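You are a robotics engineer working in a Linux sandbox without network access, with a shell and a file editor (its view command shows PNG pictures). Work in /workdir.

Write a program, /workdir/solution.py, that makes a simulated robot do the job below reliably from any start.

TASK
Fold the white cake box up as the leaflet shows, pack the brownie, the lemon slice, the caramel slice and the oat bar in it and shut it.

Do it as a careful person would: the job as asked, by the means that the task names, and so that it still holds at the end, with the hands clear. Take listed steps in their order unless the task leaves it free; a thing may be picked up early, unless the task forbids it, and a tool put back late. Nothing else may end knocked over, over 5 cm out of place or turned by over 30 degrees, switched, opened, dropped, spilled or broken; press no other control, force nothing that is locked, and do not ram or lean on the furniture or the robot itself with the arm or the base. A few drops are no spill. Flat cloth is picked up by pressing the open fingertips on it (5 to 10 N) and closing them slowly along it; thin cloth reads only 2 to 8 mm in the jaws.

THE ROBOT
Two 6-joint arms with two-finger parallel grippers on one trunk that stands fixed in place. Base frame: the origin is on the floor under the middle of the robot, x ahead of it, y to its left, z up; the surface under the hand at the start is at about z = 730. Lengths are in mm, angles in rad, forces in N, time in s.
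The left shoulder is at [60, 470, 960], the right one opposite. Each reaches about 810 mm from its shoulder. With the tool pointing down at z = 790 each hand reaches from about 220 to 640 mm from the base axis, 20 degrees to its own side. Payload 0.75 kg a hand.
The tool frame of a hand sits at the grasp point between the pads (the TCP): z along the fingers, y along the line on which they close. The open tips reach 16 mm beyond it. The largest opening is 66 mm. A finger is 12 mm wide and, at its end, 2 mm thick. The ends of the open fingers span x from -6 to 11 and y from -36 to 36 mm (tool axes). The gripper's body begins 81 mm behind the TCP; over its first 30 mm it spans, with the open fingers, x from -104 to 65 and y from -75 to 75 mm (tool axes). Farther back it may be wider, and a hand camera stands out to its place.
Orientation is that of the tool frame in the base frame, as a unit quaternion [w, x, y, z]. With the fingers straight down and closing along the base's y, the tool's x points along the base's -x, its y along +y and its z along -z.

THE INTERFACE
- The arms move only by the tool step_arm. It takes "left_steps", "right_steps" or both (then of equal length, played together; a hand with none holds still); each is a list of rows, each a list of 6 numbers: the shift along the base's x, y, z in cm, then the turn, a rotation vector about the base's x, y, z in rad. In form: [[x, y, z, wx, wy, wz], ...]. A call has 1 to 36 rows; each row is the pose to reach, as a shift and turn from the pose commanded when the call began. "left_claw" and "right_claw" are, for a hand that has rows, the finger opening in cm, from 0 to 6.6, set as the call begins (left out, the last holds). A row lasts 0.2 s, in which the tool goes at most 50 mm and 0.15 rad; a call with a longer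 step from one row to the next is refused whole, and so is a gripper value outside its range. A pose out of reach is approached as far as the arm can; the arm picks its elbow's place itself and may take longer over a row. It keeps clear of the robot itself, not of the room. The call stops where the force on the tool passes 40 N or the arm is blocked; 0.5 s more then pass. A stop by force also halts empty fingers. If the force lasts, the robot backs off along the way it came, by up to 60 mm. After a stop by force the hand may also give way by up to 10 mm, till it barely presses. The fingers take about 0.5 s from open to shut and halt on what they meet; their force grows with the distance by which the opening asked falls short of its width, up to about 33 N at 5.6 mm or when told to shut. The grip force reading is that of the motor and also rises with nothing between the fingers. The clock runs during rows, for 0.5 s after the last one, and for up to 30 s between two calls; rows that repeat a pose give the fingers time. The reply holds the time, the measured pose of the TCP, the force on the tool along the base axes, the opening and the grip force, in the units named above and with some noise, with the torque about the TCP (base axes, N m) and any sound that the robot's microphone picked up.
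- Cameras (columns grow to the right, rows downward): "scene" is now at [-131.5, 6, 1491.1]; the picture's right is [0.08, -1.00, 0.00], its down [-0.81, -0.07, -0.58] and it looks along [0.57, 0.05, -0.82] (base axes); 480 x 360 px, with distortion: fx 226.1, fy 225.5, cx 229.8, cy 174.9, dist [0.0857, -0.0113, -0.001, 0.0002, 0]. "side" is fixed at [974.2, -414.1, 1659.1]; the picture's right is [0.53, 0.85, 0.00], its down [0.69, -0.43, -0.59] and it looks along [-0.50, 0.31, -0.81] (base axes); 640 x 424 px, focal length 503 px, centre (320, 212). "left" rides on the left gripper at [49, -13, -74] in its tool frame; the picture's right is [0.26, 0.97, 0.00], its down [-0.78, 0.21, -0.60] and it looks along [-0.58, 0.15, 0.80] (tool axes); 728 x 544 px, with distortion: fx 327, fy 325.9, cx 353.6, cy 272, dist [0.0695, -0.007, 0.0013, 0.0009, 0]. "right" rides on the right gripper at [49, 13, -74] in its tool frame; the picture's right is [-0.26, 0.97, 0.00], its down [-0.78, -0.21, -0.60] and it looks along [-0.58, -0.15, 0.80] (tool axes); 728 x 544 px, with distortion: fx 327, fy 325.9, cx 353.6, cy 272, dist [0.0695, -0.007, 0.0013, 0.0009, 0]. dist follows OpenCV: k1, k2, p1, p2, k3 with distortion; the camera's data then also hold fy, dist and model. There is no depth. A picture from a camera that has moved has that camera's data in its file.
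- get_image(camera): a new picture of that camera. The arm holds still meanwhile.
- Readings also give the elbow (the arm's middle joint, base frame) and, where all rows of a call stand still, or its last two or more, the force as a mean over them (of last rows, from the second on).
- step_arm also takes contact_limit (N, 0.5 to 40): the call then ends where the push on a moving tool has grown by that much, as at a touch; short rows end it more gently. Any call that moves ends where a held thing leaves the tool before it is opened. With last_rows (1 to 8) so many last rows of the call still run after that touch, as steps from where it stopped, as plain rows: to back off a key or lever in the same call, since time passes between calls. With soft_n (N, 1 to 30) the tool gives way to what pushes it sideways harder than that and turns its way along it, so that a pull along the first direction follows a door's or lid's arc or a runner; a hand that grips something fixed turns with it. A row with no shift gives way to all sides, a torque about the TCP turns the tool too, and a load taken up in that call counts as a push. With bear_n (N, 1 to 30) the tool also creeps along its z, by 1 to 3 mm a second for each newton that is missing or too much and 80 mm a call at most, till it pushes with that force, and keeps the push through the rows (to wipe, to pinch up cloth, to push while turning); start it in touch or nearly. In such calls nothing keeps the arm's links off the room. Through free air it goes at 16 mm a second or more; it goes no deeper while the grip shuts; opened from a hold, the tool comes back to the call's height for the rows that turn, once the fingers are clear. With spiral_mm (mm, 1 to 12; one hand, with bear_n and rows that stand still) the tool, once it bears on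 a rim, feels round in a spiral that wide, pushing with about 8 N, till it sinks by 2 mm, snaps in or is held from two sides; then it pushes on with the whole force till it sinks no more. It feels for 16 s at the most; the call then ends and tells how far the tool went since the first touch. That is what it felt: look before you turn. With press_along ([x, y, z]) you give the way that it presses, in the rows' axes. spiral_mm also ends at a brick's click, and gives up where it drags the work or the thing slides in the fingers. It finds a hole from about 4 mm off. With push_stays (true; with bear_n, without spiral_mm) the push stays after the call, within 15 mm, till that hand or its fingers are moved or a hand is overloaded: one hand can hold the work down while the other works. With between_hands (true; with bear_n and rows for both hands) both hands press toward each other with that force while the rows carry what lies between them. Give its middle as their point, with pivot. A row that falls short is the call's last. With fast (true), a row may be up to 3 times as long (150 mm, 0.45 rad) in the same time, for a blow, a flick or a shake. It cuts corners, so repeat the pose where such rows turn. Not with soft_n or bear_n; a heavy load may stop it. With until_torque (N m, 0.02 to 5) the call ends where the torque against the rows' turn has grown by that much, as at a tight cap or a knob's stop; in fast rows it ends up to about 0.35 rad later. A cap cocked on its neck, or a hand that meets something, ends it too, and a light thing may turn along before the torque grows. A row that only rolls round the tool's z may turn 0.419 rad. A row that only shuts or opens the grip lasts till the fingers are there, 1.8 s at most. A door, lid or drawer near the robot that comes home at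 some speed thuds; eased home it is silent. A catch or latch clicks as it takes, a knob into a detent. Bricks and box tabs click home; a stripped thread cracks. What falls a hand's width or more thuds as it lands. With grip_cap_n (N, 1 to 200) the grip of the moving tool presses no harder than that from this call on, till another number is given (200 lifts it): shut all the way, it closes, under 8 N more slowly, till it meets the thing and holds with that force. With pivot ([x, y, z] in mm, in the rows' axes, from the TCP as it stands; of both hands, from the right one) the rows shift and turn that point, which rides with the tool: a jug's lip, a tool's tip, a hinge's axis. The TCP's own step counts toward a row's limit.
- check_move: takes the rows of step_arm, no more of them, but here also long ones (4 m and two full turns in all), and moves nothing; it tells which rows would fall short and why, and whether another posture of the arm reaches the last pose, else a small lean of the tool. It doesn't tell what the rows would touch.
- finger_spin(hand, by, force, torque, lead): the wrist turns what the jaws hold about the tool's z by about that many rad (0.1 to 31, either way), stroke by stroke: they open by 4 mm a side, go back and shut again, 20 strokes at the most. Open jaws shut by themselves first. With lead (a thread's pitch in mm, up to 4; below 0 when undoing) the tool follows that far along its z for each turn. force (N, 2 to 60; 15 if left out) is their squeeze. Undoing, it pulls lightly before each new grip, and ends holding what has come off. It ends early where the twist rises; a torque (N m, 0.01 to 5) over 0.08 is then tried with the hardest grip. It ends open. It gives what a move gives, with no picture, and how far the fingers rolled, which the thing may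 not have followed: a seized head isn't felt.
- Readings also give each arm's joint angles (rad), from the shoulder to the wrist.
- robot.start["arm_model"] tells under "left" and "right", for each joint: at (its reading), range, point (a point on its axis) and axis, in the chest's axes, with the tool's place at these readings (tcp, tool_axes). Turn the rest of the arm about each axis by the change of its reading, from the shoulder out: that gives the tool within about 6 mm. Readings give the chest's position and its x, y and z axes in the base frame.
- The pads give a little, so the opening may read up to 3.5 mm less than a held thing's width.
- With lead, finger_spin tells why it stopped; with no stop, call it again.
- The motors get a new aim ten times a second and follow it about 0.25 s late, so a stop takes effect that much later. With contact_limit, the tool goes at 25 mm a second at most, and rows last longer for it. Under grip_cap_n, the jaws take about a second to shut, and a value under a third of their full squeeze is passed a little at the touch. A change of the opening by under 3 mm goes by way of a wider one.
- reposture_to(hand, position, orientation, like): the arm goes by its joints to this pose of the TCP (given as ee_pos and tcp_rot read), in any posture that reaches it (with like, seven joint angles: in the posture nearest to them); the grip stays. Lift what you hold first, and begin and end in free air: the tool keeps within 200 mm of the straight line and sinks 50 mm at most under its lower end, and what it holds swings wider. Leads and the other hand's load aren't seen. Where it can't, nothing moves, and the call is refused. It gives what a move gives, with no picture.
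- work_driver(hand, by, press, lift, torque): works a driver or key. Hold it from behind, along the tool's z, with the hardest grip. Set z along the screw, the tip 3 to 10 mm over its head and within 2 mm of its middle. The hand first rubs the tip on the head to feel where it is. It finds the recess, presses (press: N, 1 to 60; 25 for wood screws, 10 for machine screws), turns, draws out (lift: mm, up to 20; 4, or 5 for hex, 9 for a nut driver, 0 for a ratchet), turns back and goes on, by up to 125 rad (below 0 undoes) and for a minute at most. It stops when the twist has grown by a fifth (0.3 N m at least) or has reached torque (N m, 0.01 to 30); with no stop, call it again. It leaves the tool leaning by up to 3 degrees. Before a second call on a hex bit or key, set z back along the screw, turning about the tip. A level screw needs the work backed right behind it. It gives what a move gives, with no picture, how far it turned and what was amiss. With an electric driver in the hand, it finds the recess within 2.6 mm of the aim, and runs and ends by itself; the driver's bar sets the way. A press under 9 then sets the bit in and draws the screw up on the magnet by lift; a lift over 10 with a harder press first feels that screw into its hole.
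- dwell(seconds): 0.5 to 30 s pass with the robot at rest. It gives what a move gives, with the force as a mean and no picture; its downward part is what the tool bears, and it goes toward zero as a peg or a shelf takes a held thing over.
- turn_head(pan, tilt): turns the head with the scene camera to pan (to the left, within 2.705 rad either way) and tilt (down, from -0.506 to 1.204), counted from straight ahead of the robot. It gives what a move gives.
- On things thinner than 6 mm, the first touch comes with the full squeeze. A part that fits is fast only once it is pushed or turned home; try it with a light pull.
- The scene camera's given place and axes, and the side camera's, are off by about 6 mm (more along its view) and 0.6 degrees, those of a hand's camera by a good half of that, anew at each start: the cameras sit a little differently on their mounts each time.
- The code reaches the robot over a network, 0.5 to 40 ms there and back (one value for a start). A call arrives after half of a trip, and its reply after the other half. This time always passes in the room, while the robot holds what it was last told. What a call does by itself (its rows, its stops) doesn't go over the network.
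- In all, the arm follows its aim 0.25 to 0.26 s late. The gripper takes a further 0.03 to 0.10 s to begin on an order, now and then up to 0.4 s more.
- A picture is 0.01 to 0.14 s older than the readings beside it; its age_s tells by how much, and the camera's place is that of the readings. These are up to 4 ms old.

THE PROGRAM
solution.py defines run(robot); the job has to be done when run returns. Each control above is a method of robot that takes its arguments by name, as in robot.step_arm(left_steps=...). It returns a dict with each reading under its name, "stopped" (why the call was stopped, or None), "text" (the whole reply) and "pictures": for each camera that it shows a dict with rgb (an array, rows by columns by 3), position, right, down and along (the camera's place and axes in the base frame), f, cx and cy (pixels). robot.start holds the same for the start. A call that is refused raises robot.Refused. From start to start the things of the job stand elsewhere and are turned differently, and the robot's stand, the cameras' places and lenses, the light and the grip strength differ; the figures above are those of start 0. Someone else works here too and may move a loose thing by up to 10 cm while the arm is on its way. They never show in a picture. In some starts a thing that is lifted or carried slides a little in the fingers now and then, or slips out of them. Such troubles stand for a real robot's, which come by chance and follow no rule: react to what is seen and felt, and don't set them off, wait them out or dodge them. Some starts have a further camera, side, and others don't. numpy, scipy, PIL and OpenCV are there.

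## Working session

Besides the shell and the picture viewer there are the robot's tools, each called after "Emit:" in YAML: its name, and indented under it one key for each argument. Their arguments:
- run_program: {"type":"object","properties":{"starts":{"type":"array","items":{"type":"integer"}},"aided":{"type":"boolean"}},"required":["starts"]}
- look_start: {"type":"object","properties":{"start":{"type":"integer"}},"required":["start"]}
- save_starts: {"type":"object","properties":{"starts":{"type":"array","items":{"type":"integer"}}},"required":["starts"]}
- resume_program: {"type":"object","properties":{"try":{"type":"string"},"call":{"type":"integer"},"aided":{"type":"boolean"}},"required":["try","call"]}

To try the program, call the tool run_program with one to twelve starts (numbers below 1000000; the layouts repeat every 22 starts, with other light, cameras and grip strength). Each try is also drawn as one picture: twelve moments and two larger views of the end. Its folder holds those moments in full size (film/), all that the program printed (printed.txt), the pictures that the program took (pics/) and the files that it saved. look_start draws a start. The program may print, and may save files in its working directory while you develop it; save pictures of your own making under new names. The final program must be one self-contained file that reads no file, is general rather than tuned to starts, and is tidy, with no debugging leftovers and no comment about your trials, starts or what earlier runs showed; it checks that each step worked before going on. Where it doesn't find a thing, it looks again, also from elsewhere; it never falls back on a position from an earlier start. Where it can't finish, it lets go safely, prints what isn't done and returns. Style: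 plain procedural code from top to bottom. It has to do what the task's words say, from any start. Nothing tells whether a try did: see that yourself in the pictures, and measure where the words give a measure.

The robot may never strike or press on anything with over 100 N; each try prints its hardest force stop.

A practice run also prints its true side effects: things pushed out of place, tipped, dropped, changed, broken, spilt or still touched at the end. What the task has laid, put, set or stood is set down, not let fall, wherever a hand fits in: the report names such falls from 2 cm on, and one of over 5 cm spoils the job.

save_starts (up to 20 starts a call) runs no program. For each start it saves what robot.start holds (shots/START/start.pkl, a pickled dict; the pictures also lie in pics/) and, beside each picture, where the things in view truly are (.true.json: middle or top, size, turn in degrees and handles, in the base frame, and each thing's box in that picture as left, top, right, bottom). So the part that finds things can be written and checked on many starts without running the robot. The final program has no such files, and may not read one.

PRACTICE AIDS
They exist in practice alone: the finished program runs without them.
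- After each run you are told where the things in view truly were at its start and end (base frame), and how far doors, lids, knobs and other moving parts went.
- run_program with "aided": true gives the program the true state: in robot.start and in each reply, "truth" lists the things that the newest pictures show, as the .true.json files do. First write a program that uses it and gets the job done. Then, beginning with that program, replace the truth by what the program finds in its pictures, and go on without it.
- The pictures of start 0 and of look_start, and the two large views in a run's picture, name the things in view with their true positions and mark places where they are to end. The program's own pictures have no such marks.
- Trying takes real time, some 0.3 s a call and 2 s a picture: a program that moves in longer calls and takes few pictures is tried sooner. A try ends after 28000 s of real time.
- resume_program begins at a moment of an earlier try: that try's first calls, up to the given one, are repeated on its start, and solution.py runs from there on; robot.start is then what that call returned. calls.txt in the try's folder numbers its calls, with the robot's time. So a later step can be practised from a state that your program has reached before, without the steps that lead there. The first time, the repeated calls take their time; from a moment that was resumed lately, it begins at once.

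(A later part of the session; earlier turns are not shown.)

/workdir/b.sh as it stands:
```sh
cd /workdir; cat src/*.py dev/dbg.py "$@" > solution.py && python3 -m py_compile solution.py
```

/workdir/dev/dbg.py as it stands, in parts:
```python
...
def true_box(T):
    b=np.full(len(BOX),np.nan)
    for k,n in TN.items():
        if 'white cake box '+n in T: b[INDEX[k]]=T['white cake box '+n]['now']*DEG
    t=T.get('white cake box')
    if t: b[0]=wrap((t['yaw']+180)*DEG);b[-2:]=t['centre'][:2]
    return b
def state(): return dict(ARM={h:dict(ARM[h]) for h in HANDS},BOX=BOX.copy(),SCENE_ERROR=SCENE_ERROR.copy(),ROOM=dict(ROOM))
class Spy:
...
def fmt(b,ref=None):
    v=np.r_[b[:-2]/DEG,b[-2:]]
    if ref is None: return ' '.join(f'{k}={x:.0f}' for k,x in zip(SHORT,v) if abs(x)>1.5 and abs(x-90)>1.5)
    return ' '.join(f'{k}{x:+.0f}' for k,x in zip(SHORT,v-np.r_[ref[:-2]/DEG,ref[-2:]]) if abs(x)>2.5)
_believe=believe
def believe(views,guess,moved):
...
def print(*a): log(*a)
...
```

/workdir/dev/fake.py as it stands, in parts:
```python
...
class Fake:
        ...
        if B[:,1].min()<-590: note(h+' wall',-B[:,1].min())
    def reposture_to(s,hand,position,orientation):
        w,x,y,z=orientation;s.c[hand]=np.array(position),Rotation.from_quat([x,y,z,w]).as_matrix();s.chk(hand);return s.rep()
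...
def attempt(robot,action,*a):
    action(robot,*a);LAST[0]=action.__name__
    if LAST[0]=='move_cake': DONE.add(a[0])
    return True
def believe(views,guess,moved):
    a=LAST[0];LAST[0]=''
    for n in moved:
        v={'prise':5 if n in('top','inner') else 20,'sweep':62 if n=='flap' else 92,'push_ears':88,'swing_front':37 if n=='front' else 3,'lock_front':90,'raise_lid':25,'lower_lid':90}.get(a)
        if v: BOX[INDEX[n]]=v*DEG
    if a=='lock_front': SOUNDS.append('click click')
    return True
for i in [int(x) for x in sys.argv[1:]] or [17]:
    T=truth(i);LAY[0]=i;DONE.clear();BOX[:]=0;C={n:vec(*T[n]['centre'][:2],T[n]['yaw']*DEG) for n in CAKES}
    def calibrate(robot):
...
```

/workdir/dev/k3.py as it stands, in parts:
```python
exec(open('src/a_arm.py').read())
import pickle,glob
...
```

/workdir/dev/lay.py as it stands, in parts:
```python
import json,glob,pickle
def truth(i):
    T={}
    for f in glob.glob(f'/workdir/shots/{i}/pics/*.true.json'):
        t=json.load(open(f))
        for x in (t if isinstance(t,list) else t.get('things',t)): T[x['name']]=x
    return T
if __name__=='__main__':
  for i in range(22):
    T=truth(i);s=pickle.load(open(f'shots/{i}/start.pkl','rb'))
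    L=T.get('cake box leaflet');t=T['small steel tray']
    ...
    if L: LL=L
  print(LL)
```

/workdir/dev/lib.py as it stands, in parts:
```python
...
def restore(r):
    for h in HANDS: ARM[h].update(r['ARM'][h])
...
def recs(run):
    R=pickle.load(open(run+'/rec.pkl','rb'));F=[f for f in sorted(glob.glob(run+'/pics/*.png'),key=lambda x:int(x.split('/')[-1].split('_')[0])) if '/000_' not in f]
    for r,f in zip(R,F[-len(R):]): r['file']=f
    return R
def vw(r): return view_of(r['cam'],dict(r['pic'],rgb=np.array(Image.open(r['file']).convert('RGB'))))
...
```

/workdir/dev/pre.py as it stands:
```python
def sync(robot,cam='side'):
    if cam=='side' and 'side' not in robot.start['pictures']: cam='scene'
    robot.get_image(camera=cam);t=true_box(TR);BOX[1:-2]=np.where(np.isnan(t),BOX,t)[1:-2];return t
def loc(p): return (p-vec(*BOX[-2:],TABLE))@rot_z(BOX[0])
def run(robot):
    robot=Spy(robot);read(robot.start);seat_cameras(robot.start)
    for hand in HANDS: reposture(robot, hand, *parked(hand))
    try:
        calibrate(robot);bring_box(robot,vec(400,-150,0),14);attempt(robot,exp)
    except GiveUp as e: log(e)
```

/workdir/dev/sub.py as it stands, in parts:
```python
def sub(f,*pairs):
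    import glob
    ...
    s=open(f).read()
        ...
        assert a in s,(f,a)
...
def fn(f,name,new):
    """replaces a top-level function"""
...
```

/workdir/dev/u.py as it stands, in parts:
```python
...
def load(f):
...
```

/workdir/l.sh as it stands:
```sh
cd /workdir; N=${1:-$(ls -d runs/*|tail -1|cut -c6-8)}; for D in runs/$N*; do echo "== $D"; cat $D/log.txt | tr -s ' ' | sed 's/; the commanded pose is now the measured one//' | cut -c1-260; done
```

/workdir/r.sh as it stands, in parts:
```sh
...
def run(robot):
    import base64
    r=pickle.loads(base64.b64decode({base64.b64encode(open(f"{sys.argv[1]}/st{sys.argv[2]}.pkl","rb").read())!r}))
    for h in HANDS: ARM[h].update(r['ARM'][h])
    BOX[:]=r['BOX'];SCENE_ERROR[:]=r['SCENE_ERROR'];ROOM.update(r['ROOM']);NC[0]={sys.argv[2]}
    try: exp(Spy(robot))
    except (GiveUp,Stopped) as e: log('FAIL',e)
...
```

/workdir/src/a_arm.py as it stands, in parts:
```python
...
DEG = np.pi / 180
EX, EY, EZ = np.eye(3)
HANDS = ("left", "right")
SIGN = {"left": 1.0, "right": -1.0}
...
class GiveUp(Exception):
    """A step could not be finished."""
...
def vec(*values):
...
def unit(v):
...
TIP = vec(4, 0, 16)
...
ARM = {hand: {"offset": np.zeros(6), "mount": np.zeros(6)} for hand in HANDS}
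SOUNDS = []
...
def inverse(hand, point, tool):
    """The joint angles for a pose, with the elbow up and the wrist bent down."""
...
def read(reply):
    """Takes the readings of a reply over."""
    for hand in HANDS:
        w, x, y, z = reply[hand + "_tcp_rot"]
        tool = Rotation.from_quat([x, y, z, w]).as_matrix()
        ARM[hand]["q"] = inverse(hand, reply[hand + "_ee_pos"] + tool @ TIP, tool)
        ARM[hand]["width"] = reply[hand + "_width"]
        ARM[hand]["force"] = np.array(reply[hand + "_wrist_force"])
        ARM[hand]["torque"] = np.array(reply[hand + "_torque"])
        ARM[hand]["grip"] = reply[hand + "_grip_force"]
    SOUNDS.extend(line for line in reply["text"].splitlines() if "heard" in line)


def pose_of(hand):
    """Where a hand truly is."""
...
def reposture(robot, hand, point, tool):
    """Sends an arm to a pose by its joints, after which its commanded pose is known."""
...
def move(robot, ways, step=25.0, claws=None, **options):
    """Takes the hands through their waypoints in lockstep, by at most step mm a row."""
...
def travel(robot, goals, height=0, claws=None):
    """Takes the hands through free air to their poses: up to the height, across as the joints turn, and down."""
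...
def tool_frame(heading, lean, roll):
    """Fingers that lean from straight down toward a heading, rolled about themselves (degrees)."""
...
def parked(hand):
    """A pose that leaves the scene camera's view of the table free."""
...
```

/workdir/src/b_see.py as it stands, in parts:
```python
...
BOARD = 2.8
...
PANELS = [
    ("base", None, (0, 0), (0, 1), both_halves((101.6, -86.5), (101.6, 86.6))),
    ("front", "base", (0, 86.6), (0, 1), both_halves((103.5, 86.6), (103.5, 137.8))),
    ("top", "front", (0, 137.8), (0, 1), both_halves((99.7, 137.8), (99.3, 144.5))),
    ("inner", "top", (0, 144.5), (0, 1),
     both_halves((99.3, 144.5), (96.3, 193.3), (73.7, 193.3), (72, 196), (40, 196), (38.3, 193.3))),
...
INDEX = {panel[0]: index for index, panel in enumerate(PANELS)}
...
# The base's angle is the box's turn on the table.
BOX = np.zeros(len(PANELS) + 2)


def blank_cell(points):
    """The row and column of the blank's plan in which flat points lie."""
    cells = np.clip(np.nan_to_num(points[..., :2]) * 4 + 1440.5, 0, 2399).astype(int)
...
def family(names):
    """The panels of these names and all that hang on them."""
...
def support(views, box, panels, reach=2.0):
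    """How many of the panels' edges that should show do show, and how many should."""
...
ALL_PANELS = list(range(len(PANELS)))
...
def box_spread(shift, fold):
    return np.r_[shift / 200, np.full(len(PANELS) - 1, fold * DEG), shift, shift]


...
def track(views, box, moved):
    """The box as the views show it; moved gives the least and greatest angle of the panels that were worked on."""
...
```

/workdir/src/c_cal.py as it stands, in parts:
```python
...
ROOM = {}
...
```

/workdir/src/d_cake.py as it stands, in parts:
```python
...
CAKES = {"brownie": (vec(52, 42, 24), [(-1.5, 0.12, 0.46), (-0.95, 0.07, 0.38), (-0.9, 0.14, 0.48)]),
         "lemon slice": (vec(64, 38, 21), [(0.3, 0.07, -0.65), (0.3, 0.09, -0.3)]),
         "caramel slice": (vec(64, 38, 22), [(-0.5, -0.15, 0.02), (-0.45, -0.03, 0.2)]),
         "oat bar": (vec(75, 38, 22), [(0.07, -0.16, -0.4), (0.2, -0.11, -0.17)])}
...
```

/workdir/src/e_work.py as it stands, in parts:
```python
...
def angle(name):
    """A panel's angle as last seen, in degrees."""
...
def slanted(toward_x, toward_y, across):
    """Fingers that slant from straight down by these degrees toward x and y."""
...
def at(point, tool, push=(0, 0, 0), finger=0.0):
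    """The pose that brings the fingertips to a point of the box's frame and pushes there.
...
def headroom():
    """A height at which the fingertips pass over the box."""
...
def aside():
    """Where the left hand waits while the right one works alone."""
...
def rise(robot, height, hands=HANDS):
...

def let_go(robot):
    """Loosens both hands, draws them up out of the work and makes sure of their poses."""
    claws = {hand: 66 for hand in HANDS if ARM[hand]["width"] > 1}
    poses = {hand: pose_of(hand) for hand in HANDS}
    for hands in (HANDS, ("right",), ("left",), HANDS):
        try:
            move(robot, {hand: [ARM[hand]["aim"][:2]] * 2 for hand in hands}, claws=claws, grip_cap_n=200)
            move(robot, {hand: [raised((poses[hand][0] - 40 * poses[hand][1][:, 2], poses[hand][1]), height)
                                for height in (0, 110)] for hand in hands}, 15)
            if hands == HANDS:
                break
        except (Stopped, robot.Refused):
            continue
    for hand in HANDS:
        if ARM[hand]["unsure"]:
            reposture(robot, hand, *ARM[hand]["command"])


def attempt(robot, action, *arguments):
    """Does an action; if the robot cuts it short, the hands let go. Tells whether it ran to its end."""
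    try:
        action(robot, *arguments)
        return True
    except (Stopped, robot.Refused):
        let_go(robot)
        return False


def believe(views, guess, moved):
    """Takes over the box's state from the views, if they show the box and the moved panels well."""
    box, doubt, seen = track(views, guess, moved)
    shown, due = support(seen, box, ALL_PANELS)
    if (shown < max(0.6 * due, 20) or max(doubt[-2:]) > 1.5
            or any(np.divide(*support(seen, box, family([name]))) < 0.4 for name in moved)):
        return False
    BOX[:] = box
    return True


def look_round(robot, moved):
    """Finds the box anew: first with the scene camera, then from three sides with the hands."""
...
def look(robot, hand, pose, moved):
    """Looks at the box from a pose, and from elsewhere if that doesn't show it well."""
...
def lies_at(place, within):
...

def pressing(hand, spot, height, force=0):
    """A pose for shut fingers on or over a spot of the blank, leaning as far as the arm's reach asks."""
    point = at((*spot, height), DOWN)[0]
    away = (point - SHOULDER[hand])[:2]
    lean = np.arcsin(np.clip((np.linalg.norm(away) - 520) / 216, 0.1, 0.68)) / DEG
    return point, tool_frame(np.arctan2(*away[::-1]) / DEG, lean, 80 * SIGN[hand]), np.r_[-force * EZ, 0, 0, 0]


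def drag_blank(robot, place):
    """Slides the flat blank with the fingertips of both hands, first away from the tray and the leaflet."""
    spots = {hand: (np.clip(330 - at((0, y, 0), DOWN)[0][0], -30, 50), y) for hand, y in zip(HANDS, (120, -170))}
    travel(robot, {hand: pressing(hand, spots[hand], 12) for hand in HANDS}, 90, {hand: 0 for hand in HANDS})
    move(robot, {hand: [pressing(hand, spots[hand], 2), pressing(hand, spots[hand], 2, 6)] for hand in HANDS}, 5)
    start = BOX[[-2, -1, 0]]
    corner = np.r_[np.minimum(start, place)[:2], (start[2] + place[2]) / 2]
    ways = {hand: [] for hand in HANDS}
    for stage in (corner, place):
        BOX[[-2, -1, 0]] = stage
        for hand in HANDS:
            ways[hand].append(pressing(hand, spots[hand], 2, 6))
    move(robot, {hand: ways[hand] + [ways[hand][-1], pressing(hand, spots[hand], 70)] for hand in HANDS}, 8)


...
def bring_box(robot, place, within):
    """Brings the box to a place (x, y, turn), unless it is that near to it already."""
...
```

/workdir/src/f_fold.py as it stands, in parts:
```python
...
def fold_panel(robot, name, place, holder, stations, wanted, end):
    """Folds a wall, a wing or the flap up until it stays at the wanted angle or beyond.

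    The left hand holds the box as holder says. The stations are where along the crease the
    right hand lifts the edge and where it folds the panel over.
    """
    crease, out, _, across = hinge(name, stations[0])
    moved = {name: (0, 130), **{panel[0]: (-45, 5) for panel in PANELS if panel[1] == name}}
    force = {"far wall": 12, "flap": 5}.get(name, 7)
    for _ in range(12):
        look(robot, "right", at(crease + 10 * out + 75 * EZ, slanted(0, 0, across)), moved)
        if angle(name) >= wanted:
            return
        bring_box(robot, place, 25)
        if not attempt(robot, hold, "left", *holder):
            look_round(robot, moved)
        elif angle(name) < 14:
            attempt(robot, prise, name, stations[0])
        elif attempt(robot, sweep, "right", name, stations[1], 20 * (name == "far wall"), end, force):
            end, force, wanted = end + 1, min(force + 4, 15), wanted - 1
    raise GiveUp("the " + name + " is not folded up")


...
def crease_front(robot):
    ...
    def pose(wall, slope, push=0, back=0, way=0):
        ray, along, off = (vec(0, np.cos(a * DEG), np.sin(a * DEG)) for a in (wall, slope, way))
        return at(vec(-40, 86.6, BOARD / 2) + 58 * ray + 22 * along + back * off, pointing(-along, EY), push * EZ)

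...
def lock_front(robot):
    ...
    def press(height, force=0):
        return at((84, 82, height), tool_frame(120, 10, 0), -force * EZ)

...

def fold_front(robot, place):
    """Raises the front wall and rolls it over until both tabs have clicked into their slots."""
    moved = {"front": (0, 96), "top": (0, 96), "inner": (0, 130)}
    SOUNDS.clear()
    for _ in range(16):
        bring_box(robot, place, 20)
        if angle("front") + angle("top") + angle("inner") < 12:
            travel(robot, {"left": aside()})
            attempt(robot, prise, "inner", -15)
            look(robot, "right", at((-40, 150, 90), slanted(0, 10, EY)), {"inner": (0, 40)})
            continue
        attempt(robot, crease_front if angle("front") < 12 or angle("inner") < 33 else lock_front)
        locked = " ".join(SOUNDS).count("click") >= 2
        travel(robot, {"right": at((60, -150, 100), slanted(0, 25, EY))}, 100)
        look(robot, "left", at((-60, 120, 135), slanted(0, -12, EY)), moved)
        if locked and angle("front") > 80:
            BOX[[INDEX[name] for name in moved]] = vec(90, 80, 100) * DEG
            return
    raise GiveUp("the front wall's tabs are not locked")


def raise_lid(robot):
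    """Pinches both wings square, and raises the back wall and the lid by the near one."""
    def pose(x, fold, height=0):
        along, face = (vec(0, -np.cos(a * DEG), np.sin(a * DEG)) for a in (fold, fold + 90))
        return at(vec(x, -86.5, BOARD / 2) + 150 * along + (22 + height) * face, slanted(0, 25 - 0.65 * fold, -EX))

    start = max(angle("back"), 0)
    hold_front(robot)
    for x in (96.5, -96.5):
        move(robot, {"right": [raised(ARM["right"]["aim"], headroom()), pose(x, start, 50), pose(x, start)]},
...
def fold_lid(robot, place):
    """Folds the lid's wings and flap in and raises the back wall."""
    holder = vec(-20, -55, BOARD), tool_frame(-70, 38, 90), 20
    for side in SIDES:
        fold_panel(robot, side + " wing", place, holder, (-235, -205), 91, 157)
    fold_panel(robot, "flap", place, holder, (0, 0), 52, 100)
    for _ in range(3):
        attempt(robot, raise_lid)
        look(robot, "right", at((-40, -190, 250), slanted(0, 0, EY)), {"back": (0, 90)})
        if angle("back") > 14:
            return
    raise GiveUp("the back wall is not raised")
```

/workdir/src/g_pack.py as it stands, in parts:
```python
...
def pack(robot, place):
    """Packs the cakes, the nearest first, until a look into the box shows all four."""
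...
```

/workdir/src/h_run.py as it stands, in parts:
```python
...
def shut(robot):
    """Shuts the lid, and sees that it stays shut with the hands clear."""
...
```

```bash
cd /workdir && nproc && cat > dev/tt.py <<'EOF'
# offline test of believe on recorded looks: tt.py runglob...
from lib import *
import multiprocessing as mp
src=open('/workdir/dev/dbg.py').read();exec(src[src.index('TN='):src.index('def state')]);exec(src[src.index('def fmt'):src.index('_believe=')])
def one(a):
    run,i=a;R=recs(run);r=R[i];restore(r);views=[vw(x) for x in R[i+1-r['nv']:i+1]];T={}
    for x in R[i+1-r['nv']:i+1]: T.update(x['truth'])
    t=time.time();box,doubt,seen=track(views,r['guess'],r['moved']);t=time.time()-t
    s,d=support(seen,box,ALL_PANELS)
    return f"{run[5:]}:{r['n']} {list(r['moved'])[:1]} {t:.0f}s sup {s/d:.2f}/{d:.0f} "+' '.join(f"{np.divide(*support(seen,box,family([n]))):.2f}" for n in r['moved'])+f" d{max(doubt[-2:]):.1f} | "+fmt(box,true_box(T))
if __name__=='__main__':
    jobs=[]
    for g in sys.argv[1:]:
        g,*n=g.split(':')
        for run in sorted(glob.glob('runs/'+g+'*')):
            if glob.glob(run+'/rec.pkl'): jobs+=[(run,i) for i,r in enumerate(recs(run)) if 'moved' in r and (not n or str(r['n']) in n)]
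    with mp.Pool() as p: print('\n'.join(p.map(one,jobs)))
EOF
OMP_NUM_THREADS=1 OPENBLAS_NUM_THREADS=1 python3 dev/tt.py 074 075 076 077 079
```

```text
2
074_start123:65 ['near wall'] 2s sup 0.18/186 0.38 0.00 0.00 d2.9 | F-4 T-3 Sn+110 Efn+5 x+5 y-8
074_start123:76 ['near wall'] 2s sup 0.10/79 0.00 0.00 0.00 d1.5 | Sn+61 Sf-3 x+9 y-5
074_start123:82 ['near wall'] 2s sup 0.20/128 0.33 0.00 0.18 d1.7 | F-6 T-4 Sn-31 Efn-8 Ebn+10 Sf-3 x-4 y-8
074_start123:84 ['far wall'] 1s sup 0.00/86 0.00 0.00 0.00 d3.0 | Sf+90
074_start123:93 ['far wall'] 1s sup 0.03/54 0.00 0.00 0.00 d2.4 | Sf+89 x+5 y+4
074_start123:102 ['far wall'] 1s sup 0.16/105 0.00 0.02 0.00 d1.5 | th+3 I+4 Sf+70 Eff-3 Ebf+3 x+3 y+18
074_start123:108 ['far wall'] 1s sup 0.09/30 0.13 0.00 0.11 d3.0 | Sf-65 Eff+12 Ebf+8 x+7
074_start123:116 [] 0s sup 0.32/37  d1.3 | Ebf+4 x+3 y+7
074_start123:128 ['near wall'] 2s sup 0.06/46 0.00 0.00 d2.8 | Sn+9 Efn-4 Ebn-94 x-6
074_start123:140 ['near wall'] 2s sup 0.11/52 0.05 0.00 d1.7 | Sn+9 Efn-95 x-10 y+6
074_start123:147 [] 0s sup 0.25/47  d1.1 | Ebf+3 y-3
074_start123:159 ['far wall'] 2s sup 0.24/27 0.33 0.50 d1.4 | Sf+5 Eff-3 Ebf-37
074_start123:171 ['far wall'] 2s sup 0.14/26 0.24 0.00 d1.4 | Sf-4 Eff-94 y-3
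074_start123:180 ['top'] 1s sup 0.07/47 0.04 0.04 d2.9 | T+4 I+13 Efn+4 x-6 y+5
074_start123:189 ['top'] 1s sup 0.05/49 0.05 0.05 d2.7 | T+11 I+6 x-6 y+6
074_start123:199 ['front'] 3s sup 0.08/57 0.24 0.00 0.00 d1.4 | F+42 I-17 y+3
074_start123:206 [] 0s sup 0.14/53  d1.5 | 
076_start123:230 ['front'] 2s sup 0.09/70 0.00 0.00 0.00 d1.1 | F+39 I-36 y+6
076_start123:237 [] 0s sup 0.11/50  d1.5 | x-4
077_start123:230 ['front'] 2s sup 0.14/51 0.33 0.00 0.00 d1.4 | F+74 I-80
077_start123:237 [] 0s sup 0.19/46  d1.3 | th+3 B+3 Ebf-3 y-4
079_start123:212 ['front'] 2s sup 0.10/68 0.08 0.00 d1.7 | F+58 I-47 x-3 y+4
079_start123:219 [] 0s sup 0.12/50  d1.4 | 
```

```bash
cd /workdir && ls runs/079_start123/pics | grep png | tr '\n' ' '; python3 - <<'EOF'
import sys;sys.path.insert(0,'dev')
from sub import *
sub('dev/lib.py',"    for r,f in zip(R,F[-len(R):]): r['file']=f\n","""    for c in('left','right','scene','side'):
        Q=[r for r in R if r['cam']==c]
        for r,f in zip(Q,[f for f in F if f.endswith(c+'.png')][-len(Q):]): r['file']=f
""")
EOF
cat > t.sh <<'EOF'
cd /workdir; OMP_NUM_THREADS=1 OPENBLAS_NUM_THREADS=1 python3 dev/tt.py "$@"
EOF
chmod +x t.sh; echo; ./t.sh 074 075 076 077 079
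```

```text
231_right.png 233_scene.png 235_scene.png 237_scene.png 239_scene.png 241_scene.png 243_scene.png 246_scene.png 249_scene.png 251_scene.png 254_left.png 261_right.png 263_scene.png 265_scene.png 267_scene.png 269_scene.png 271_scene.png 273_scene.png 275_scene.png 277_scene.png 279_scene.png 281_scene.png 283_scene.png 285_scene.png 287_scene.png 289_scene.png 
074_start123:65 ['near wall'] 1s sup 0.98/154 0.98 0.99 0.99 d0.8 | 
074_start123:76 ['near wall'] 1s sup 0.98/130 0.98 0.98 1.00 d0.8 | 
074_start123:82 ['near wall'] 1s sup 0.95/155 0.96 0.93 0.97 d0.8 | 
074_start123:84 ['far wall'] 1s sup 0.98/136 0.98 0.99 0.99 d0.7 | 
074_start123:93 ['far wall'] 1s sup 0.98/138 0.98 0.99 0.99 d0.7 | 
074_start123:102 ['far wall'] 1s sup 0.97/127 0.98 0.99 0.99 d0.7 | 
074_start123:108 ['far wall'] 1s sup 0.88/75 0.82 0.83 0.00 d0.9 | Ebf+14
074_start123:116 [] 0s sup 0.94/193  d0.6 | 
074_start123:128 ['near wall'] 1s sup 0.94/190 0.91 0.95 d0.5 | 
074_start123:140 ['near wall'] 1s sup 0.93/174 0.89 0.75 d0.5 | 
074_start123:147 [] 0s sup 0.96/209  d0.6 | 
074_start123:159 ['far wall'] 1s sup 0.96/159 0.95 0.99 d0.6 | 
074_start123:171 ['far wall'] 1s sup 0.95/145 0.95 0.85 d0.6 | 
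074_start123:180 ['top'] 1s sup 0.89/148 0.98 0.98 d0.6 | T+6 I-5
074_start123:189 ['top'] 1s sup 0.90/147 0.98 0.98 d0.6 | T+8 I-8
074_start123:199 ['front'] 1s sup 0.90/177 0.90 0.99 0.99 d0.6 | T+7 I-7
074_start123:206 [] 0s sup 0.80/224  d0.6 | 
076_start123:230 ['front'] 1s sup 0.91/175 0.89 0.97 0.97 d0.6 | T+9 I-9
076_start123:237 [] 0s sup 0.82/218  d0.6 | 
077_start123:230 ['front'] 1s sup 0.90/165 0.90 0.97 0.97 d0.6 | T-5 I+6
077_start123:237 [] 0s sup 0.84/204  d0.6 | 
079_start123:212 ['front'] 1s sup 0.89/182 0.91 0.98 d0.6 | 
079_start123:219 [] 0s sup 0.79/216  d0.6 | 
```

```bash
cd /workdir && python3 - <<'EOF'
import sys;sys.path.insert(0,'dev')
from sub import *
sub('e','any(np.divide(*support(seen, box, family([name]))) < 0.4 for name in moved)','any(np.dot(support(seen, box, family([name])), (1, -0.4)) < -2 for name in moved)')
sub('f','''        attempt(robot, crease_front if angle("front") < 12 or angle("inner") < 33 else lock_front)''','''        attempt(robot, crease_front if angle("front") < 12 or angle("top") + angle("inner") < 35 else lock_front)''')
sub('dev/fake.py',"'prise':5 if n in('top','inner') else 20","'prise':20","'push_ears':88,'swing_front':37 if n=='front' else 3","'push_ear':88,'crease_front':{'front':25,'top':1,'inner':46}.get(n)","    for n in moved:\n","    for n in list(moved)[:1 if a in('prise','sweep') else 9]:\n")
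EOF
./b.sh && python3 dev/fake.py 13 17 18 2 3
```

```text
13 dry 342 2994 342: The box is folded, packed and shut.
17 dry 338 2829 680: The box is folded, packed and shut.
18 dry 340 2918 1020: The box is folded, packed and shut.
2 dry 343 2992 1363: The box is folded, packed and shut.
3 dry 340 2940 1703: The box is folded, packed and shut.
left low hold<fold_panel 1.25 17
gap sweep<fold_panel -25.95 13
right roll push_ear<fold_ear 2.92 17
right reach prise<fold_front 574.09 13
right reach look<fold_front 578.73 13
left reach roll_front<lock_front 595.42 17
gap lock_front<fold_front -7.49 17
gap rise<lock_front -16.01 13
left reach rise<lock_front 598.42 17
gap fold_front -21.29 13
left reach look<fold_front 603.41 17
gap hold<fold_panel -1.79 17
right wall lower_lid<shut 608.85 17
left reach push_ear<fold_ear 573.59 17
left reach crease_front<fold_front 589.68 17
left reach lock_front<fold_front 593.68 17
left reach move_cake<pack 582.94 18
left reach view_inside<pack 580.06 17
```

Emit:
run_program:
  starts: [123]
  aided: true

```text
start 123: the program ran to its end; ended at 652 s after 245 calls; force stops 0; side effects: none; picture: runs/087_start123/film.png
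truly, at the start (base frame, mm): white cake box middle [426.0, -54.0, 731.0], turned -171.0 degrees; brownie middle [276.0, 260.0, 746.0], turned -93.0 degrees; white cake box inside top [426.0, -56.0, 733.0], turned -171.0 degrees; lemon slice middle [348.0, 259.0, 744.0], turned -98.0 degrees; caramel slice middle [420.0, 253.0, 745.0], turned -100.0 degrees; oat bar middle [491.0, 239.0, 745.0], turned -94.0 degrees; small steel tray middle [383.0, 252.0, 735.0], turned -96.0 degrees; chimney biscuit middle [468.0, 478.0, 766.0], turned -90.0 degrees; white cake box right front ear middle [282.0, 36.0, 731.0], turned to -0.0 degrees (shut 90.0, open 0.0); white cake box right side middle [300.0, -75.0, 731.0], turned to 0.0 degrees (shut 90.0, open 0.0); forked tree biscuit middle [516.0, 478.0, 776.0], turned -90.0 degrees; white cake box inner wall middle [398.0, 113.0, 731.0], turned to -0.0 degrees (shut 90.0, open 0.0); white cake box front wall middle [407.0, 57.0, 731.0], turned to -0.0 degrees (shut 90.0, open 0.0); forked tree biscuit middle [564.0, 478.0, 776.0], turned -90.0 degrees; white cake box wall top middle [402.0, 85.0, 731.0], turned to -0.0 degrees (shut 90.0, open 0.0); white cake box right back ear middle [319.0, -185.0, 731.0], turned to 0.0 degrees (shut 90.0, open 0.0)
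truly, at the end (base frame, mm): white cake box middle [381.0, -45.0, 731.0], turned 180.0 degrees; brownie middle [276.0, 260.0, 746.0], turned -93.0 degrees; white cake box inside top [381.0, -46.0, 733.0], turned 180.0 degrees; lemon slice middle [348.0, 259.0, 744.0], turned -98.0 degrees; caramel slice middle [420.0, 253.0, 745.0], turned -100.0 degrees; oat bar middle [491.0, 239.0, 745.0], turned -94.0 degrees; small steel tray middle [383.0, 252.0, 735.0], turned -96.0 degrees; white cake box lid middle [381.0, -264.0, 731.0], turned to -0.0 degrees (shut 90.0, open 0.0); white cake box lid flap middle [381.0, -366.0, 732.0], turned to 0.2 degrees (shut 90.0, open 0.0); white cake box left lid wing middle [498.0, -267.0, 732.0], turned to 0.1 degrees (shut 90.0, open 0.0); white cake box left back ear middle [455.0, -130.0, 758.0], turned to 85.2 degrees (shut 90.0, open 0.0); chimney biscuit middle [468.0, 478.0, 766.0], turned -90.0 degrees; white cake box back wall middle [381.0, -157.0, 731.0], turned to 0.0 degrees (shut 90.0, open 0.0); forked tree biscuit middle [516.0, 478.0, 776.0], turned -90.0 degrees; white cake box right lid wing middle [264.0, -267.0, 732.0], turned to 0.2 degrees (shut 90.0, open 0.0); white cake box right back ear middle [308.0, -130.0, 758.0], turned to 84.6 degrees (shut 90.0, open 0.0)
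truly, parts that move: white cake box right front ear turns from 90 (shut) to 0 (open) degrees: -0 at the start, -29 to 151.4 on the way, 89.6 at the end; white cake box right side turns from 90 (shut) to 0 (open) degrees: 0 at the start, 0 to 148.5 on the way, 88.9 at the end; white cake box inner wall turns from 90 (shut) to 0 (open) degrees: -0 at the start, -0 to 129.5 on the way, 97.7 at the end; white cake box front wall turns from 90 (shut) to 0 (open) degrees: -0 at the start, -0.2 to 90.6 on the way, 89.5 at the end; white cake box wall top turns from 90 (shut) to 0 (open) degrees: -0 at the start, -1 to 81.4 on the way, 81.4 at the end; white cake box right back ear turns from 90 (shut) to 0 (open) degrees: 0 at the start, -29.4 to 148 on the way, 84.6 at the end; white cake box lid flap turns from 90 (shut) to 0 (open) degrees: 0 at the start, 0 to 0.3 on the way, 0.2 at the end; white cake box right lid wing turns from 90 (shut) to 0 (open) degrees: 0 at the start, 0 to 0.2 on the way, 0.2 at the end
```

```bash
cd /workdir; ./l.sh
```

```text
== runs/087_start123
51: drag_blank
56: see th=3 x=416 y=-141 | err 
56: drag_blank
61: see th=2 I=2 x=414 y=-142 | err 
63: see th=2 Ebn=2 x=415 y=-140 | err 
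63: hold left
65: prise near wall
74: see th=2 Sn=18 x=415 y=-142 | err 
74: hold left
74: sweep right near wall
80: see th=3 I=2 Sn=88 Efn=-13 Ebn=-13 x=417 y=-142 | err 
82: see th=3 I=2 Sn=88 Efn=-13 Ebn=-13 x=416 y=-143 | err 
82: hold left
82: prise far wall
91: see th=2 I=2 Sn=88 Efn=-13 Ebn=-13 Sf=2 x=416 y=-143 | err 
91: hold left
91: prise far wall
100: see th=2 I=2 Sn=88 Efn=-13 Ebn=-13 Sf=19 Ebf=2 x=415 y=-144 | err 
100: hold left
100: sweep right far wall
106: see I=2 Sn=88 Efn=-13 Ebn=-13 Sf=88 Eff=-11 Ebf=3 x=410 y=-145 | err Ebf+14
107: push_ear near right
119: see I=2 Sn=88 Efn=-12 Ebn=85 Sf=87 Eff=-11 Ebf=-11 x=413 y=-141 | err Efn-3
119: carry_box
126: see I=3 Sn=88 Efn=-12 Ebn=85 Sf=87 Eff=-11 Ebf=-11 x=401 y=-151 | err 
126: push_ear near left
138: see I=3 Sn=88 Ebn=85 Sf=87 Eff=-11 Ebf=-11 x=404 y=-154 | err 
138: carry_box
145: see th=4 I=3 Sn=88 Ebn=85 Sf=87 Eff=-11 Ebf=-11 x=354 y=-150 | err 
145: push_ear far right
157: see th=3 I=3 Sn=88 Ebn=85 Sf=87 Eff=-9 Ebf=87 x=355 y=-150 | err 
157: push_ear far left
169: see th=3 I=3 Sn=88 Ebn=84 Sf=88 Eff=87 Ebf=85 x=357 y=-150 | err 
170: prise inner
179: see th=4 I=6 Sn=87 Efn=88 Ebn=84 Sf=88 Eff=85 Ebf=85 x=358 y=-157 | err 
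180: prise inner
189: see th=5 I=15 Sn=87 Efn=88 Ebn=84 Sf=88 Eff=86 Ebf=85 x=361 y=-164 | err 
189: crease_front
203: see th=6 F=24 I=49 Sn=87 Efn=88 Ebn=86 Sf=87 Eff=85 Ebf=85 x=361 y=-164 | err 
203: lock_front
217: [-51.5 83. 14.1] [ 5.2 -9.2 -0.1] [84.1 82.1 55.7] [-6.1 -6. 24.7]
218: [-51.8 83.1 13.9] [ 5.3 -9.1 0.6] [84.1 82.1 55.6] [-7.7 -5.6 26.7]
219: [-51.9 83.4 13.7] [ 4.9 -8.5 0.4] [84.2 81.9 55.3] [-4.6 -2.6 31.5]
220: [-52. 83.7 13.6] [ 5.2 -7.5 0.5] [84.1 81.9 55.2] [-7.6 -4.9 32.7]
221: heard: click, click
226: see th=6 T=24 I=75 Sn=87 Efn=86 Ebn=88 Eff=86 Ebf=84 x=360 y=-163 | err T-57 I-23 Efn-4 Ebn+3
228: see th=5 F=84 T=76 I=100 Efn=86 Ebn=83 Wn=2 Eff=86 Ebf=84 x=361 y=-163 | err F-6 T-5 Efn-4 Eff-3
228: carry_box
235: see F=86 T=61 I=97 Sn=88 Efn=86 Ebn=84 Wn=2 Sf=88 Eff=86 Ebf=85 x=381 y=-44 | err F-3 T-20
235: hold left
236: left hand out of reach, approached as far as the arm can: row 10 (row 10: the arm would meet the other arm; short by 6.0 mm and 0.017 rad)
241: right hand out of reach, approached as far as the arm can: row 14 (row 14: joint 4, 6 at its end (1 is at the shoulder); short by 12.0 mm and 0.087 rad)
245: Not finished: out of reach
```

```bash
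cd /workdir && python3 - <<'EOF'
import pickle,numpy as np
s=pickle.load(open('shots/0/start.pkl','rb'))
for h in('left','right'):
    m=s['arm_model'][h]
    print(h,[(j['range'],np.round(j['axis'],1).tolist(),j['at']) for j in m['joints']] if 'joints' in m else m)
import sys;sys.path.insert(0,'dev')
from lib import *
read(s);np.set_printoptions(precision=2);print(ARM['left']['q'],ARM['right']['q'])
for i in range(22):
    T=truth(i);C=np.array([T[n]['centre'][:2] for n in CAKES]);u=unit(C[3]-C[0]);n=vec(-u[1],u[0])
    tr=C.mean(0)+np.array([a*150*u+b*62*n for a in(1,-1) for b in(1,-1)])
    print(i,np.int32(T['white cake box']['centre'][:2]),'tray x',int(tr[:,0].min()),int(tr[:,0].max()),'edge',np.int32(tr[tr[:,1].argmin()]),end=' | ' if i%2==0 else '\n')
EOF
tail -12 runs/087_start123/calls.txt | cut -c1-200
```

```text
left {'at': [0.70703, 0.12741, 0.0, 1.44199, 0.00087, 1.59366, 0.70319], 'range': [[-3.05433, 3.05433], [-1.81514, 1.22173], [0.0, 0.0], [0.03491, 3.10669], [-3.05433, 3.05433], [-1.8326, 2.19911], [-3.05433, 3.05433]], 'point': [[60.0, 470.0, -48.0], [60.0, 470.0, 0.0], [60.0, 470.0, 0.0], [133.9, 406.9, 290.0], [286.0, 277.0, 290.3], [362.0, 212.0, 290.4], [360.2, 213.4, 185.7]], 'axis': [[0.0, 0.0, -1.0], [0.6495, 0.7603, 0.0], [0.0, 0.0, 0.0], [0.6495, 0.7603, 0.0], [-0.7603, 0.6495, -0.0014], [0.6495, 0.7603, -0.0008], [0.0168, -0.0132, 0.9998]], 'slides': [False, False, False, False, False, False, False], 'tcp': [358.7, 214.7, 90.7], 'tool_axes': [[-0.9999, 0.0029, 0.016], [0.0031, 0.9999, 0.0132], [-0.016, 0.0132, -0.9998]]}
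right {'at': [0.95801, 0.52936, 0.0, 1.0931, 0.0007, 1.54462, 0.95208], 'range': [[-3.05433, 3.05433], [-1.81514, 1.22173], [0.0, 0.0], [0.03491, 3.10669], [-3.05433, 3.05433], [-1.8326, 2.19911], [-3.05433, 3.05433]], 'point': [[60.0, -470.0, -48.1], [60.0, -470.0, 0.0], [60.0, -470.0, 0.0], [176.7, -304.0, 228.9], [291.6, -140.6, 218.5], [349.0, -58.9, 213.4], [347.4, -61.1, 108.7]], 'axis': [[0.0, 0.0, 1.0], [-0.8181, 0.5751, 0.0], [0.0, 0.0, 0.0], [-0.8181, 0.5751, 0.0], [0.5743, 0.817, -0.0516], [-0.8181, 0.5751, 0.0007], [-0.0153, -0.0205, -0.9997]], 'slides': [False, False, False, False, False, False, False], 'tcp': [346.0, -63.0, 13.7], 'tool_axes': [[-0.9999, -0.005, 0.0146], [-0.0052, 0.9998, -0.0204], [-0.0145, -0.0205, -0.9997]]}
[-0.71  0.13  1.44  0.    1.59 -0.7 ] [ 0.96  0.53  1.09 -0.    1.54  0.95]
0 [ 459 -157] tray x 373 692 edge [667 170] | 1 [436 -12] tray x 323 642 edge [349 185]
2 [279 -75] tray x 225 549 edge [511  82] | 3 [353 -83] tray x 468 774 edge [767 212]
4 [ 439 -146] tray x 387 694 edge [686 148] | 5 [353 -62] tray x 267 587 edge [521 151]
6 [ 361 -170] tray x 370 688 edge [392 182] | 7 [ 398 -101] tray x 297 618 edge [326 115]
8 [343 -67] tray x 271 582 edge [284 136] | 9 [414 -52] tray x 263 585 edge [297 161]
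10 [ 402 -186] tray x 231 426 edge [306  92] | 11 [416   4] tray x 265 579 edge [562 184]
12 [ 413 -114] tray x 210 534 edge [492 136] | 13 [426 -54] tray x 228 539 edge [527 176]
14 [ 338 -112] tray x 238 560 edge [269 115] | 15 [396 -79] tray x 220 532 edge [517 193]
16 [351 -55] tray x 421 729 edge [429 138] | 17 [ 491 -210] tray x 315 638 edge [372  44]
18 [ 422 -206] tray x 335 643 edge [634  58] | 19 [393 -79] tray x 301 605 edge [601 150]
20 [418 -88] tray x 379 687 edge [388 172] | 21 [ 482 -128] tray x 358 682 edge [397 148]
234 634.6 s step_arm
235 634.6 s get_image
236 637.4 s step_arm
237 638.3 s step_arm
238 639.6 s step_arm
239 640.4 s reposture_to
240 645.0 s reposture_to
241 648.5 s step_arm
242 649.4 s step_arm
243 650.7 s step_arm
244 651.4 s reposture_to
245 652.1 s reposture_to
```

```bash
cd /workdir && cat > /tmp/e.py <<'EOF'
import sys;sys.path.insert(0,'dev')
from sub import *
fn('a','reposture','')
s=open('src/a_arm.py').read().rstrip('\n')+'''


def reset_arms(robot):
    """Sends the arms to their parked poses by their joints, after which their commanded poses are known."""
    for hand in HANDS:
        point, tool = parked(hand)
        x, y, z, w = Rotation.from_matrix(tool).as_quat()
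        joints = np.insert(inverse(hand, point, tool) * np.where((1, 0, 0, 1, 0, 1), -SIGN[hand], 1), 2, 0)
        read(robot.reposture_to(hand=hand, position=(point - tool @ TIP).tolist(), orientation=[w, x, y, z],
                                like=joints.tolist()))
        ARM[hand].update(command=(point, tool), aim=pose_of(hand), unsure=False)

'''
open('src/a_arm.py','w').write(s)
sub('h','''    for hand in HANDS:
        reposture(robot, hand, *parked(hand))
    try:
''','''    try:
        reset_arms(robot)
''')
sub('dev/pre.py','    for hand in HANDS: reposture(robot, hand, *parked(hand))','    reset_arms(robot)')
sub('dev/fake.py','position,orientation)','position,orientation,like)')
fn('e','let_go','''
def let_go(robot):
    """Opens jaws that have something between them, draws both hands up out of the work and parks them."""
    claws = {hand: 66 for hand in HANDS if ARM[hand]["width"] > 1}
    for hand in HANDS * 2:
        point, tool = pose_of(hand)
        try:
            move(robot, {hand: [ARM[hand]["aim"][:2]] * 2}, claws=claws, grip_cap_n=200)
            if np.linalg.norm(point - parked(hand)[0]) > 40:
                move(robot, {hand: [(point - 40 * tool[:, 2], tool)]}, 15)
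                travel(robot, {hand: parked(hand)}, headroom() + 40)
        except (Stopped, robot.Refused):
            continue
    reset_arms(robot)
''')
fn('e','attempt','''
def attempt(robot, action, *arguments):
    """Does an action; if the robot stops it on the way, the hands let go. Tells whether it went undisturbed."""
    try:
        action(robot, *arguments)
        if not any(ARM[hand]["unsure"] for hand in HANDS):
            return True
    except (Stopped, robot.Refused):
        pass
    let_go(robot)
    return False
''')
sub('e','''def pressing(hand, spot, height, force=0):''','''def pressing(hand, spot, height, push=(0, 0, 0)):''','np.r_[-force * EZ, 0, 0, 0]','np.r_[push, 0, 0, 0]',
'pressing(hand, spots[hand], 2, 6)] for','pressing(hand, spots[hand], 2, -8 * EZ)] for','''    ways = {hand: [] for hand in HANDS}
''','''    ways = {hand: [ARM[hand]["aim"]] for hand in HANDS}
''','''            ways[hand].append(pressing(hand, spots[hand], 2, 6))
    move(robot, {hand: ways[hand] + [ways[hand][-1], pressing(hand, spots[hand], 70)] for hand in HANDS}, 8)''','''            onward = pressing(hand, spots[hand], 2)[0] - ways[hand][-1][0]
            if np.linalg.norm(onward) > 3:
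                ways[hand].append(pressing(hand, spots[hand], 2, 3.5 * unit(onward) - 8 * EZ))
    move(robot, {hand: ways[hand] + ways[hand][-1:] * (5 - len(ways[hand])) for hand in HANDS}, 8)
    move(robot, {hand: [pressing(hand, spots[hand], height) for height in (2, 70)] for hand in HANDS}, 12)''')
sub('f','''        bring_box(robot, place, 25)
        if not attempt(robot, hold, "left", *holder):
            look_round(robot, moved)
''','''        if not lies_at(place, 25):
            bring_box(robot, place, 12)
        elif not attempt(robot, hold, "left", *holder):
            look_round(robot, moved)
''','''    for hand in HANDS:
        rise(robot, 100, [hand])
''','''    move(robot, {"left": [at(point, slanted(20, 0, EY)) for point in ((-56, 83, 15), (-76, 83, 70), (-100, 130, 110))]}, 15)
    rise(robot, 100, ["right"])
''','at((-60, 120, 135), slanted(0, -12, EY))','at((-60, 135, 125), slanted(0, -18, EY))','at((-40, 150, 90), slanted(0, 10, EY))','at((-40, 150, 90), slanted(0, 14, EY))','tool_frame(120, 10, 0)','tool_frame(130, 12, 0)',
'vec(-40, 86.6, BOARD / 2) + 58','vec(-55, 86.6, BOARD / 2) + 58')
fn('f','fold_front','''
def fold_front(robot, place):
    """Raises the front wall and rolls it over until both tabs have clicked into their slots."""
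    moved = {"front": (0, 96), "top": (0, 96), "inner": (0, 130)}
    SOUNDS.clear()
    for _ in range(16):
        if angle("front") + angle("top") + angle("inner") < 12:
            bring_box(robot, place, 15)
            travel(robot, {"left": aside()})
            attempt(robot, prise, "inner", -15)
            look(robot, "right", at((-40, 150, 90), slanted(0, 14, EY)), {"inner": (0, 40)})
            continue
        if angle("front") < 12 or angle("top") + angle("inner") < 35:
            bring_box(robot, np.maximum(place, (0, -160, 0)), 15)
            attempt(robot, crease_front)
        else:
            bring_box(robot, vec(365, -138, 3 * DEG), 18)
            attempt(robot, lock_front)
        if " ".join(SOUNDS).count("click") >= 2:
            BOX[family(["front"])] = vec(89.5, 80, 99) * DEG
            LOCKED.extend(family(["top"]))
            moved = {"front": (40, 90)}
        travel(robot, {"right": at((60, -150, 100), slanted(0, 25, EY))}, 100)
        look(robot, "left", at((-60, 135, 125), slanted(0, -18, EY)), moved)
        if LOCKED and angle("front") > 80:
            BOX[INDEX["front"]] = 89.5 * DEG
            LOCKED.append(INDEX["front"])
            return
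    raise GiveUp("the front wall's tabs are not locked")
''')
sub('b','''BOX = np.zeros(len(PANELS) + 2)
''','''BOX = np.zeros(len(PANELS) + 2)

# The panels that the tabs hold at their angles.
LOCKED = []
''','''    return np.r_[shift / 200, np.full(len(PANELS) - 1, fold * DEG), shift, shift]''','''    return np.r_[shift / 200, np.where(np.isin(ALL_PANELS[1:], LOCKED), 0, fold * DEG), shift, shift]''')
sub('dev/dbg.py','ROOM=dict(ROOM))','ROOM=dict(ROOM),LOCKED=list(LOCKED))')
sub('r.sh',"ROOM.update(r['ROOM'])","ROOM.update(r['ROOM']);LOCKED[:]=r.get('LOCKED',[])")
sub('dev/lib.py',"ROOM.update(r['ROOM'])","ROOM.update(r['ROOM']);LOCKED[:]=r.get('LOCKED',[])")
sub('dev/fake.py',"DONE.clear();","DONE.clear();LOCKED.clear();")
sub('f','''    holder = vec(-20, -55, BOARD), tool_frame(-70, 38, 90), 20
''','''    holder = vec(-20, -55, BOARD), tool_frame(-70, 38, 90), 18
    bring_box(robot, place, 10)
''')
EOF
python3 /tmp/e.py; ./b.sh && python3 dev/fake.py 13 17 18 2 3; cat > dev/x4.py <<'EOF'
def exp(robot):
    LOCKED[:]=[1,2,3];BOX[1:4]=vec(89.5,80,99)*DEG
    p=vec(380,-45,0)
    fold_lid(robot,p);pack(robot,p);shut(robot)
EOF
./r.sh 087 235 dev/x4.py
```

```text
13 dry 345 3016 345: The box is folded, packed and shut.
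17 dry 355 2980 700: The box is folded, packed and shut.
18 dry 350 3007 1050: The box is folded, packed and shut.
2 dry 345 3014 1395: The box is folded, packed and shut.
3 dry 343 2962 1738: The box is folded, packed and shut.
left low hold<fold_panel 1.25 17
gap sweep<fold_panel -25.95 13
right roll push_ear<fold_ear 2.92 17
right reach prise<fold_front 574.09 13
right reach look<fold_front 578.73 13
left reach roll_front<lock_front 572.14 13
gap lock_front<fold_front -4.31 13
right wall lower_lid<shut 608.85 17
left low drag_blank<bring_box -14.34 17
left reach push_ear<fold_ear 573.59 17
right reach rise<lock_front 574.18 18
right reach fold_front 572.52 18
left reach move_cake<pack 582.94 18
left reach view_inside<pack 580.06 17
left reach crease_front<fold_front 572.79 18
```

Emit:
resume_program:
  try: "087_start123"
  call: 235
  aided: true

```text
start 123: the program ran to its end; ended at 935 s after 156 calls; force stops 0; side effects: none; picture: runs/088_start123/film.png
truly, at the start (base frame, mm): white cake box middle [426.0, -54.0, 731.0], turned -171.0 degrees; brownie middle [276.0, 260.0, 746.0], turned -93.0 degrees; white cake box inside top [426.0, -56.0, 733.0], turned -171.0 degrees; lemon slice middle [348.0, 259.0, 744.0], turned -98.0 degrees; caramel slice middle [420.0, 253.0, 745.0], turned -100.0 degrees; oat bar middle [491.0, 239.0, 745.0], turned -94.0 degrees; small steel tray middle [383.0, 252.0, 735.0], turned -96.0 degrees; chimney biscuit middle [468.0, 478.0, 766.0], turned -90.0 degrees; white cake box right front ear middle [282.0, 36.0, 731.0], turned to -0.0 degrees (shut 90.0, open 0.0); white cake box right side middle [300.0, -75.0, 731.0], turned to 0.0 degrees (shut 90.0, open 0.0); forked tree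 biscuit middle [516.0, 478.0, 776.0], turned -90.0 degrees; white cake box inner wall middle [398.0, 113.0, 731.0], turned to -0.0 degrees (shut 90.0, open 0.0); white cake box front wall middle [407.0, 57.0, 731.0], turned to -0.0 degrees (shut 90.0, open 0.0); forked tree biscuit middle [564.0, 478.0, 776.0], turned -90.0 degrees; white cake box wall top middle [402.0, 85.0, 731.0], turned to -0.0 degrees (shut 90.0, open 0.0); white cake box right back ear middle [319.0, -185.0, 731.0], turned to 0.0 degrees (shut 90.0, open 0.0)
truly, at the end (base frame, mm): white cake box middle [380.0, -42.0, 732.0], turned 179.0 degrees; brownie middle [276.0, 260.0, 746.0], turned -93.0 degrees; white cake box inside top [380.0, -44.0, 733.0], turned 179.0 degrees; lemon slice middle [348.0, 259.0, 744.0], turned -98.0 degrees; caramel slice middle [420.0, 253.0, 745.0], turned -100.0 degrees; oat bar middle [491.0, 239.0, 745.0], turned -94.0 degrees; white cake box right back ear middle [306.0, -127.0, 758.0], turned to 84.1 degrees (shut 90.0, open 0.0); white cake box left back ear middle [453.0, -128.0, 757.0], turned to 84.9 degrees (shut 90.0, open 0.0); white cake box back wall middle [379.0, -154.0, 732.0], turned to -0.1 degrees (shut 90.0, open 0.0); white cake box right side middle [278.0, -41.0, 757.0], turned to 88.8 degrees (shut 90.0, open 0.0); white cake box left side middle [482.0, -43.0, 757.0], turned to 89.1 degrees (shut 90.0, open 0.0); white cake box lid middle [378.0, -261.0, 731.0], turned to 0.1 degrees (shut 90.0, open 0.0); small steel tray middle [383.0, 252.0, 735.0], turned -96.0 degrees; white cake box wall top middle [381.0, 42.0, 783.0], turned to 81.1 degrees (shut 90.0, open 0.0); white cake box inner wall middle [381.0, 38.0, 758.0],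 turned to 98.0 degrees (shut 90.0, open 0.0); white cake box front wall middle [381.0, 45.0, 757.0], turned to 89.5 degrees (shut 90.0, open 0.0)
truly, parts that move: white cake box right front ear turns from 90 (shut) to 0 (open) degrees: -0 at the start, -29 to 151.4 on the way, 89.6 at the end; white cake box right side turns from 90 (shut) to 0 (open) degrees: 0 at the start, 0 to 148.5 on the way, 88.8 at the end; white cake box inner wall turns from 90 (shut) to 0 (open) degrees: -0 at the start, -0 to 129.5 on the way, 98 at the end; white cake box front wall turns from 90 (shut) to 0 (open) degrees: -0 at the start, -0.2 to 90.6 on the way, 89.5 at the end; white cake box wall top turns from 90 (shut) to 0 (open) degrees: -0 at the start, -1 to 81.4 on the way, 81.1 at the end; white cake box right back ear turns from 90 (shut) to 0 (open) degrees: 0 at the start, -29.4 to 148 on the way, 84.1 at the end; white cake box lid flap turns from 90 (shut) to 0 (open) degrees: 0 at the start, 0 to 0.3 on the way, 0.2 at the end; white cake box right lid wing turns from 90 (shut) to 0 (open) degrees: 0 at the start, 0 to 0.2 on the way, 0.2 at the end
```

```bash
cd /workdir; ./l.sh | sed -E 's/ (T|I|Sn|Sf|Efn|Ebn|Eff|Ebf)=[0-9]+//g'
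```

```text
== runs/088_start123
237: see B=-2 L=3 x=381 y=-43 | err L+3 Efn-4 Ebn-6
237: hold left
239: prise near wing
240: right hand out of reach, approached as far as the arm can: row 8 (row 8: the arm would meet the robot's body; short by 11.0 mm and 0.0 rad)
254: UNSEEN B=-2 L=3 x=381 y=-43 | err L+3 Ebn-6 x+15 y-33
254: carry_box
261: see x=380 y=-43 | err 
263: see L=2 x=379 y=-43 | err Ebn-4
263: hold left
265: prise near wing
266: right hand out of reach, approached as far as the arm can: row 8 (row 8: the arm would meet the robot's body; short by 15.0 mm and 0.0 rad)
280: UNSEEN L=2 x=379 y=-43 | err Ebn-4 x+14 y-35
280: carry_box
287: see x=380 y=-44 | err 
289: see B=-2 L=2 x=380 y=-43 | err Ebn-4
289: hold left
291: prise near wing
292: right hand out of reach, approached as far as the arm can: row 8 (row 8: the arm would meet the robot's body; short by 14.0 mm and 0.0 rad)
306: UNSEEN B=-2 L=2 x=380 y=-43 | err Ebn-4 x+14 y-34
306: carry_box
313: see x=381 y=-42 | err 
315: see L=2 x=381 y=-42 | err Ebn-3
315: hold left
317: prise near wing
318: right hand out of reach, approached as far as the arm can: row 8 (row 8: the arm would meet the robot's body; short by 15.0 mm and 0.0 rad)
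332: UNSEEN L=2 x=381 y=-42 | err Ebn-3 x+19 y-33
332: carry_box
339: see x=380 y=-43 | err 
341: see x=380 y=-42 | err Ebn-3
341: hold left
343: prise near wing
344: right hand out of reach, approached as far as the arm can: row 8 (row 8: the arm would meet the robot's body; short by 14.0 mm and 0.0 rad)
358: UNSEEN x=380 y=-42 | err Ebn-3 x+15 y-34
358: carry_box
365: see x=380 y=-44 | err 
367: see L=2 x=380 y=-44 | err Ebn-3
367: hold left
369: prise near wing
370: right hand out of reach, approached as far as the arm can: row 8 (row 8: the arm would meet the robot's body; short by 14.0 mm and 0.0 rad)
384: UNSEEN L=2 x=380 y=-44 | err Ebn-3 x+15 y-34
384: carry_box
391: see x=381 y=-42 | err 
391: FAIL the near wing is not folded up
```

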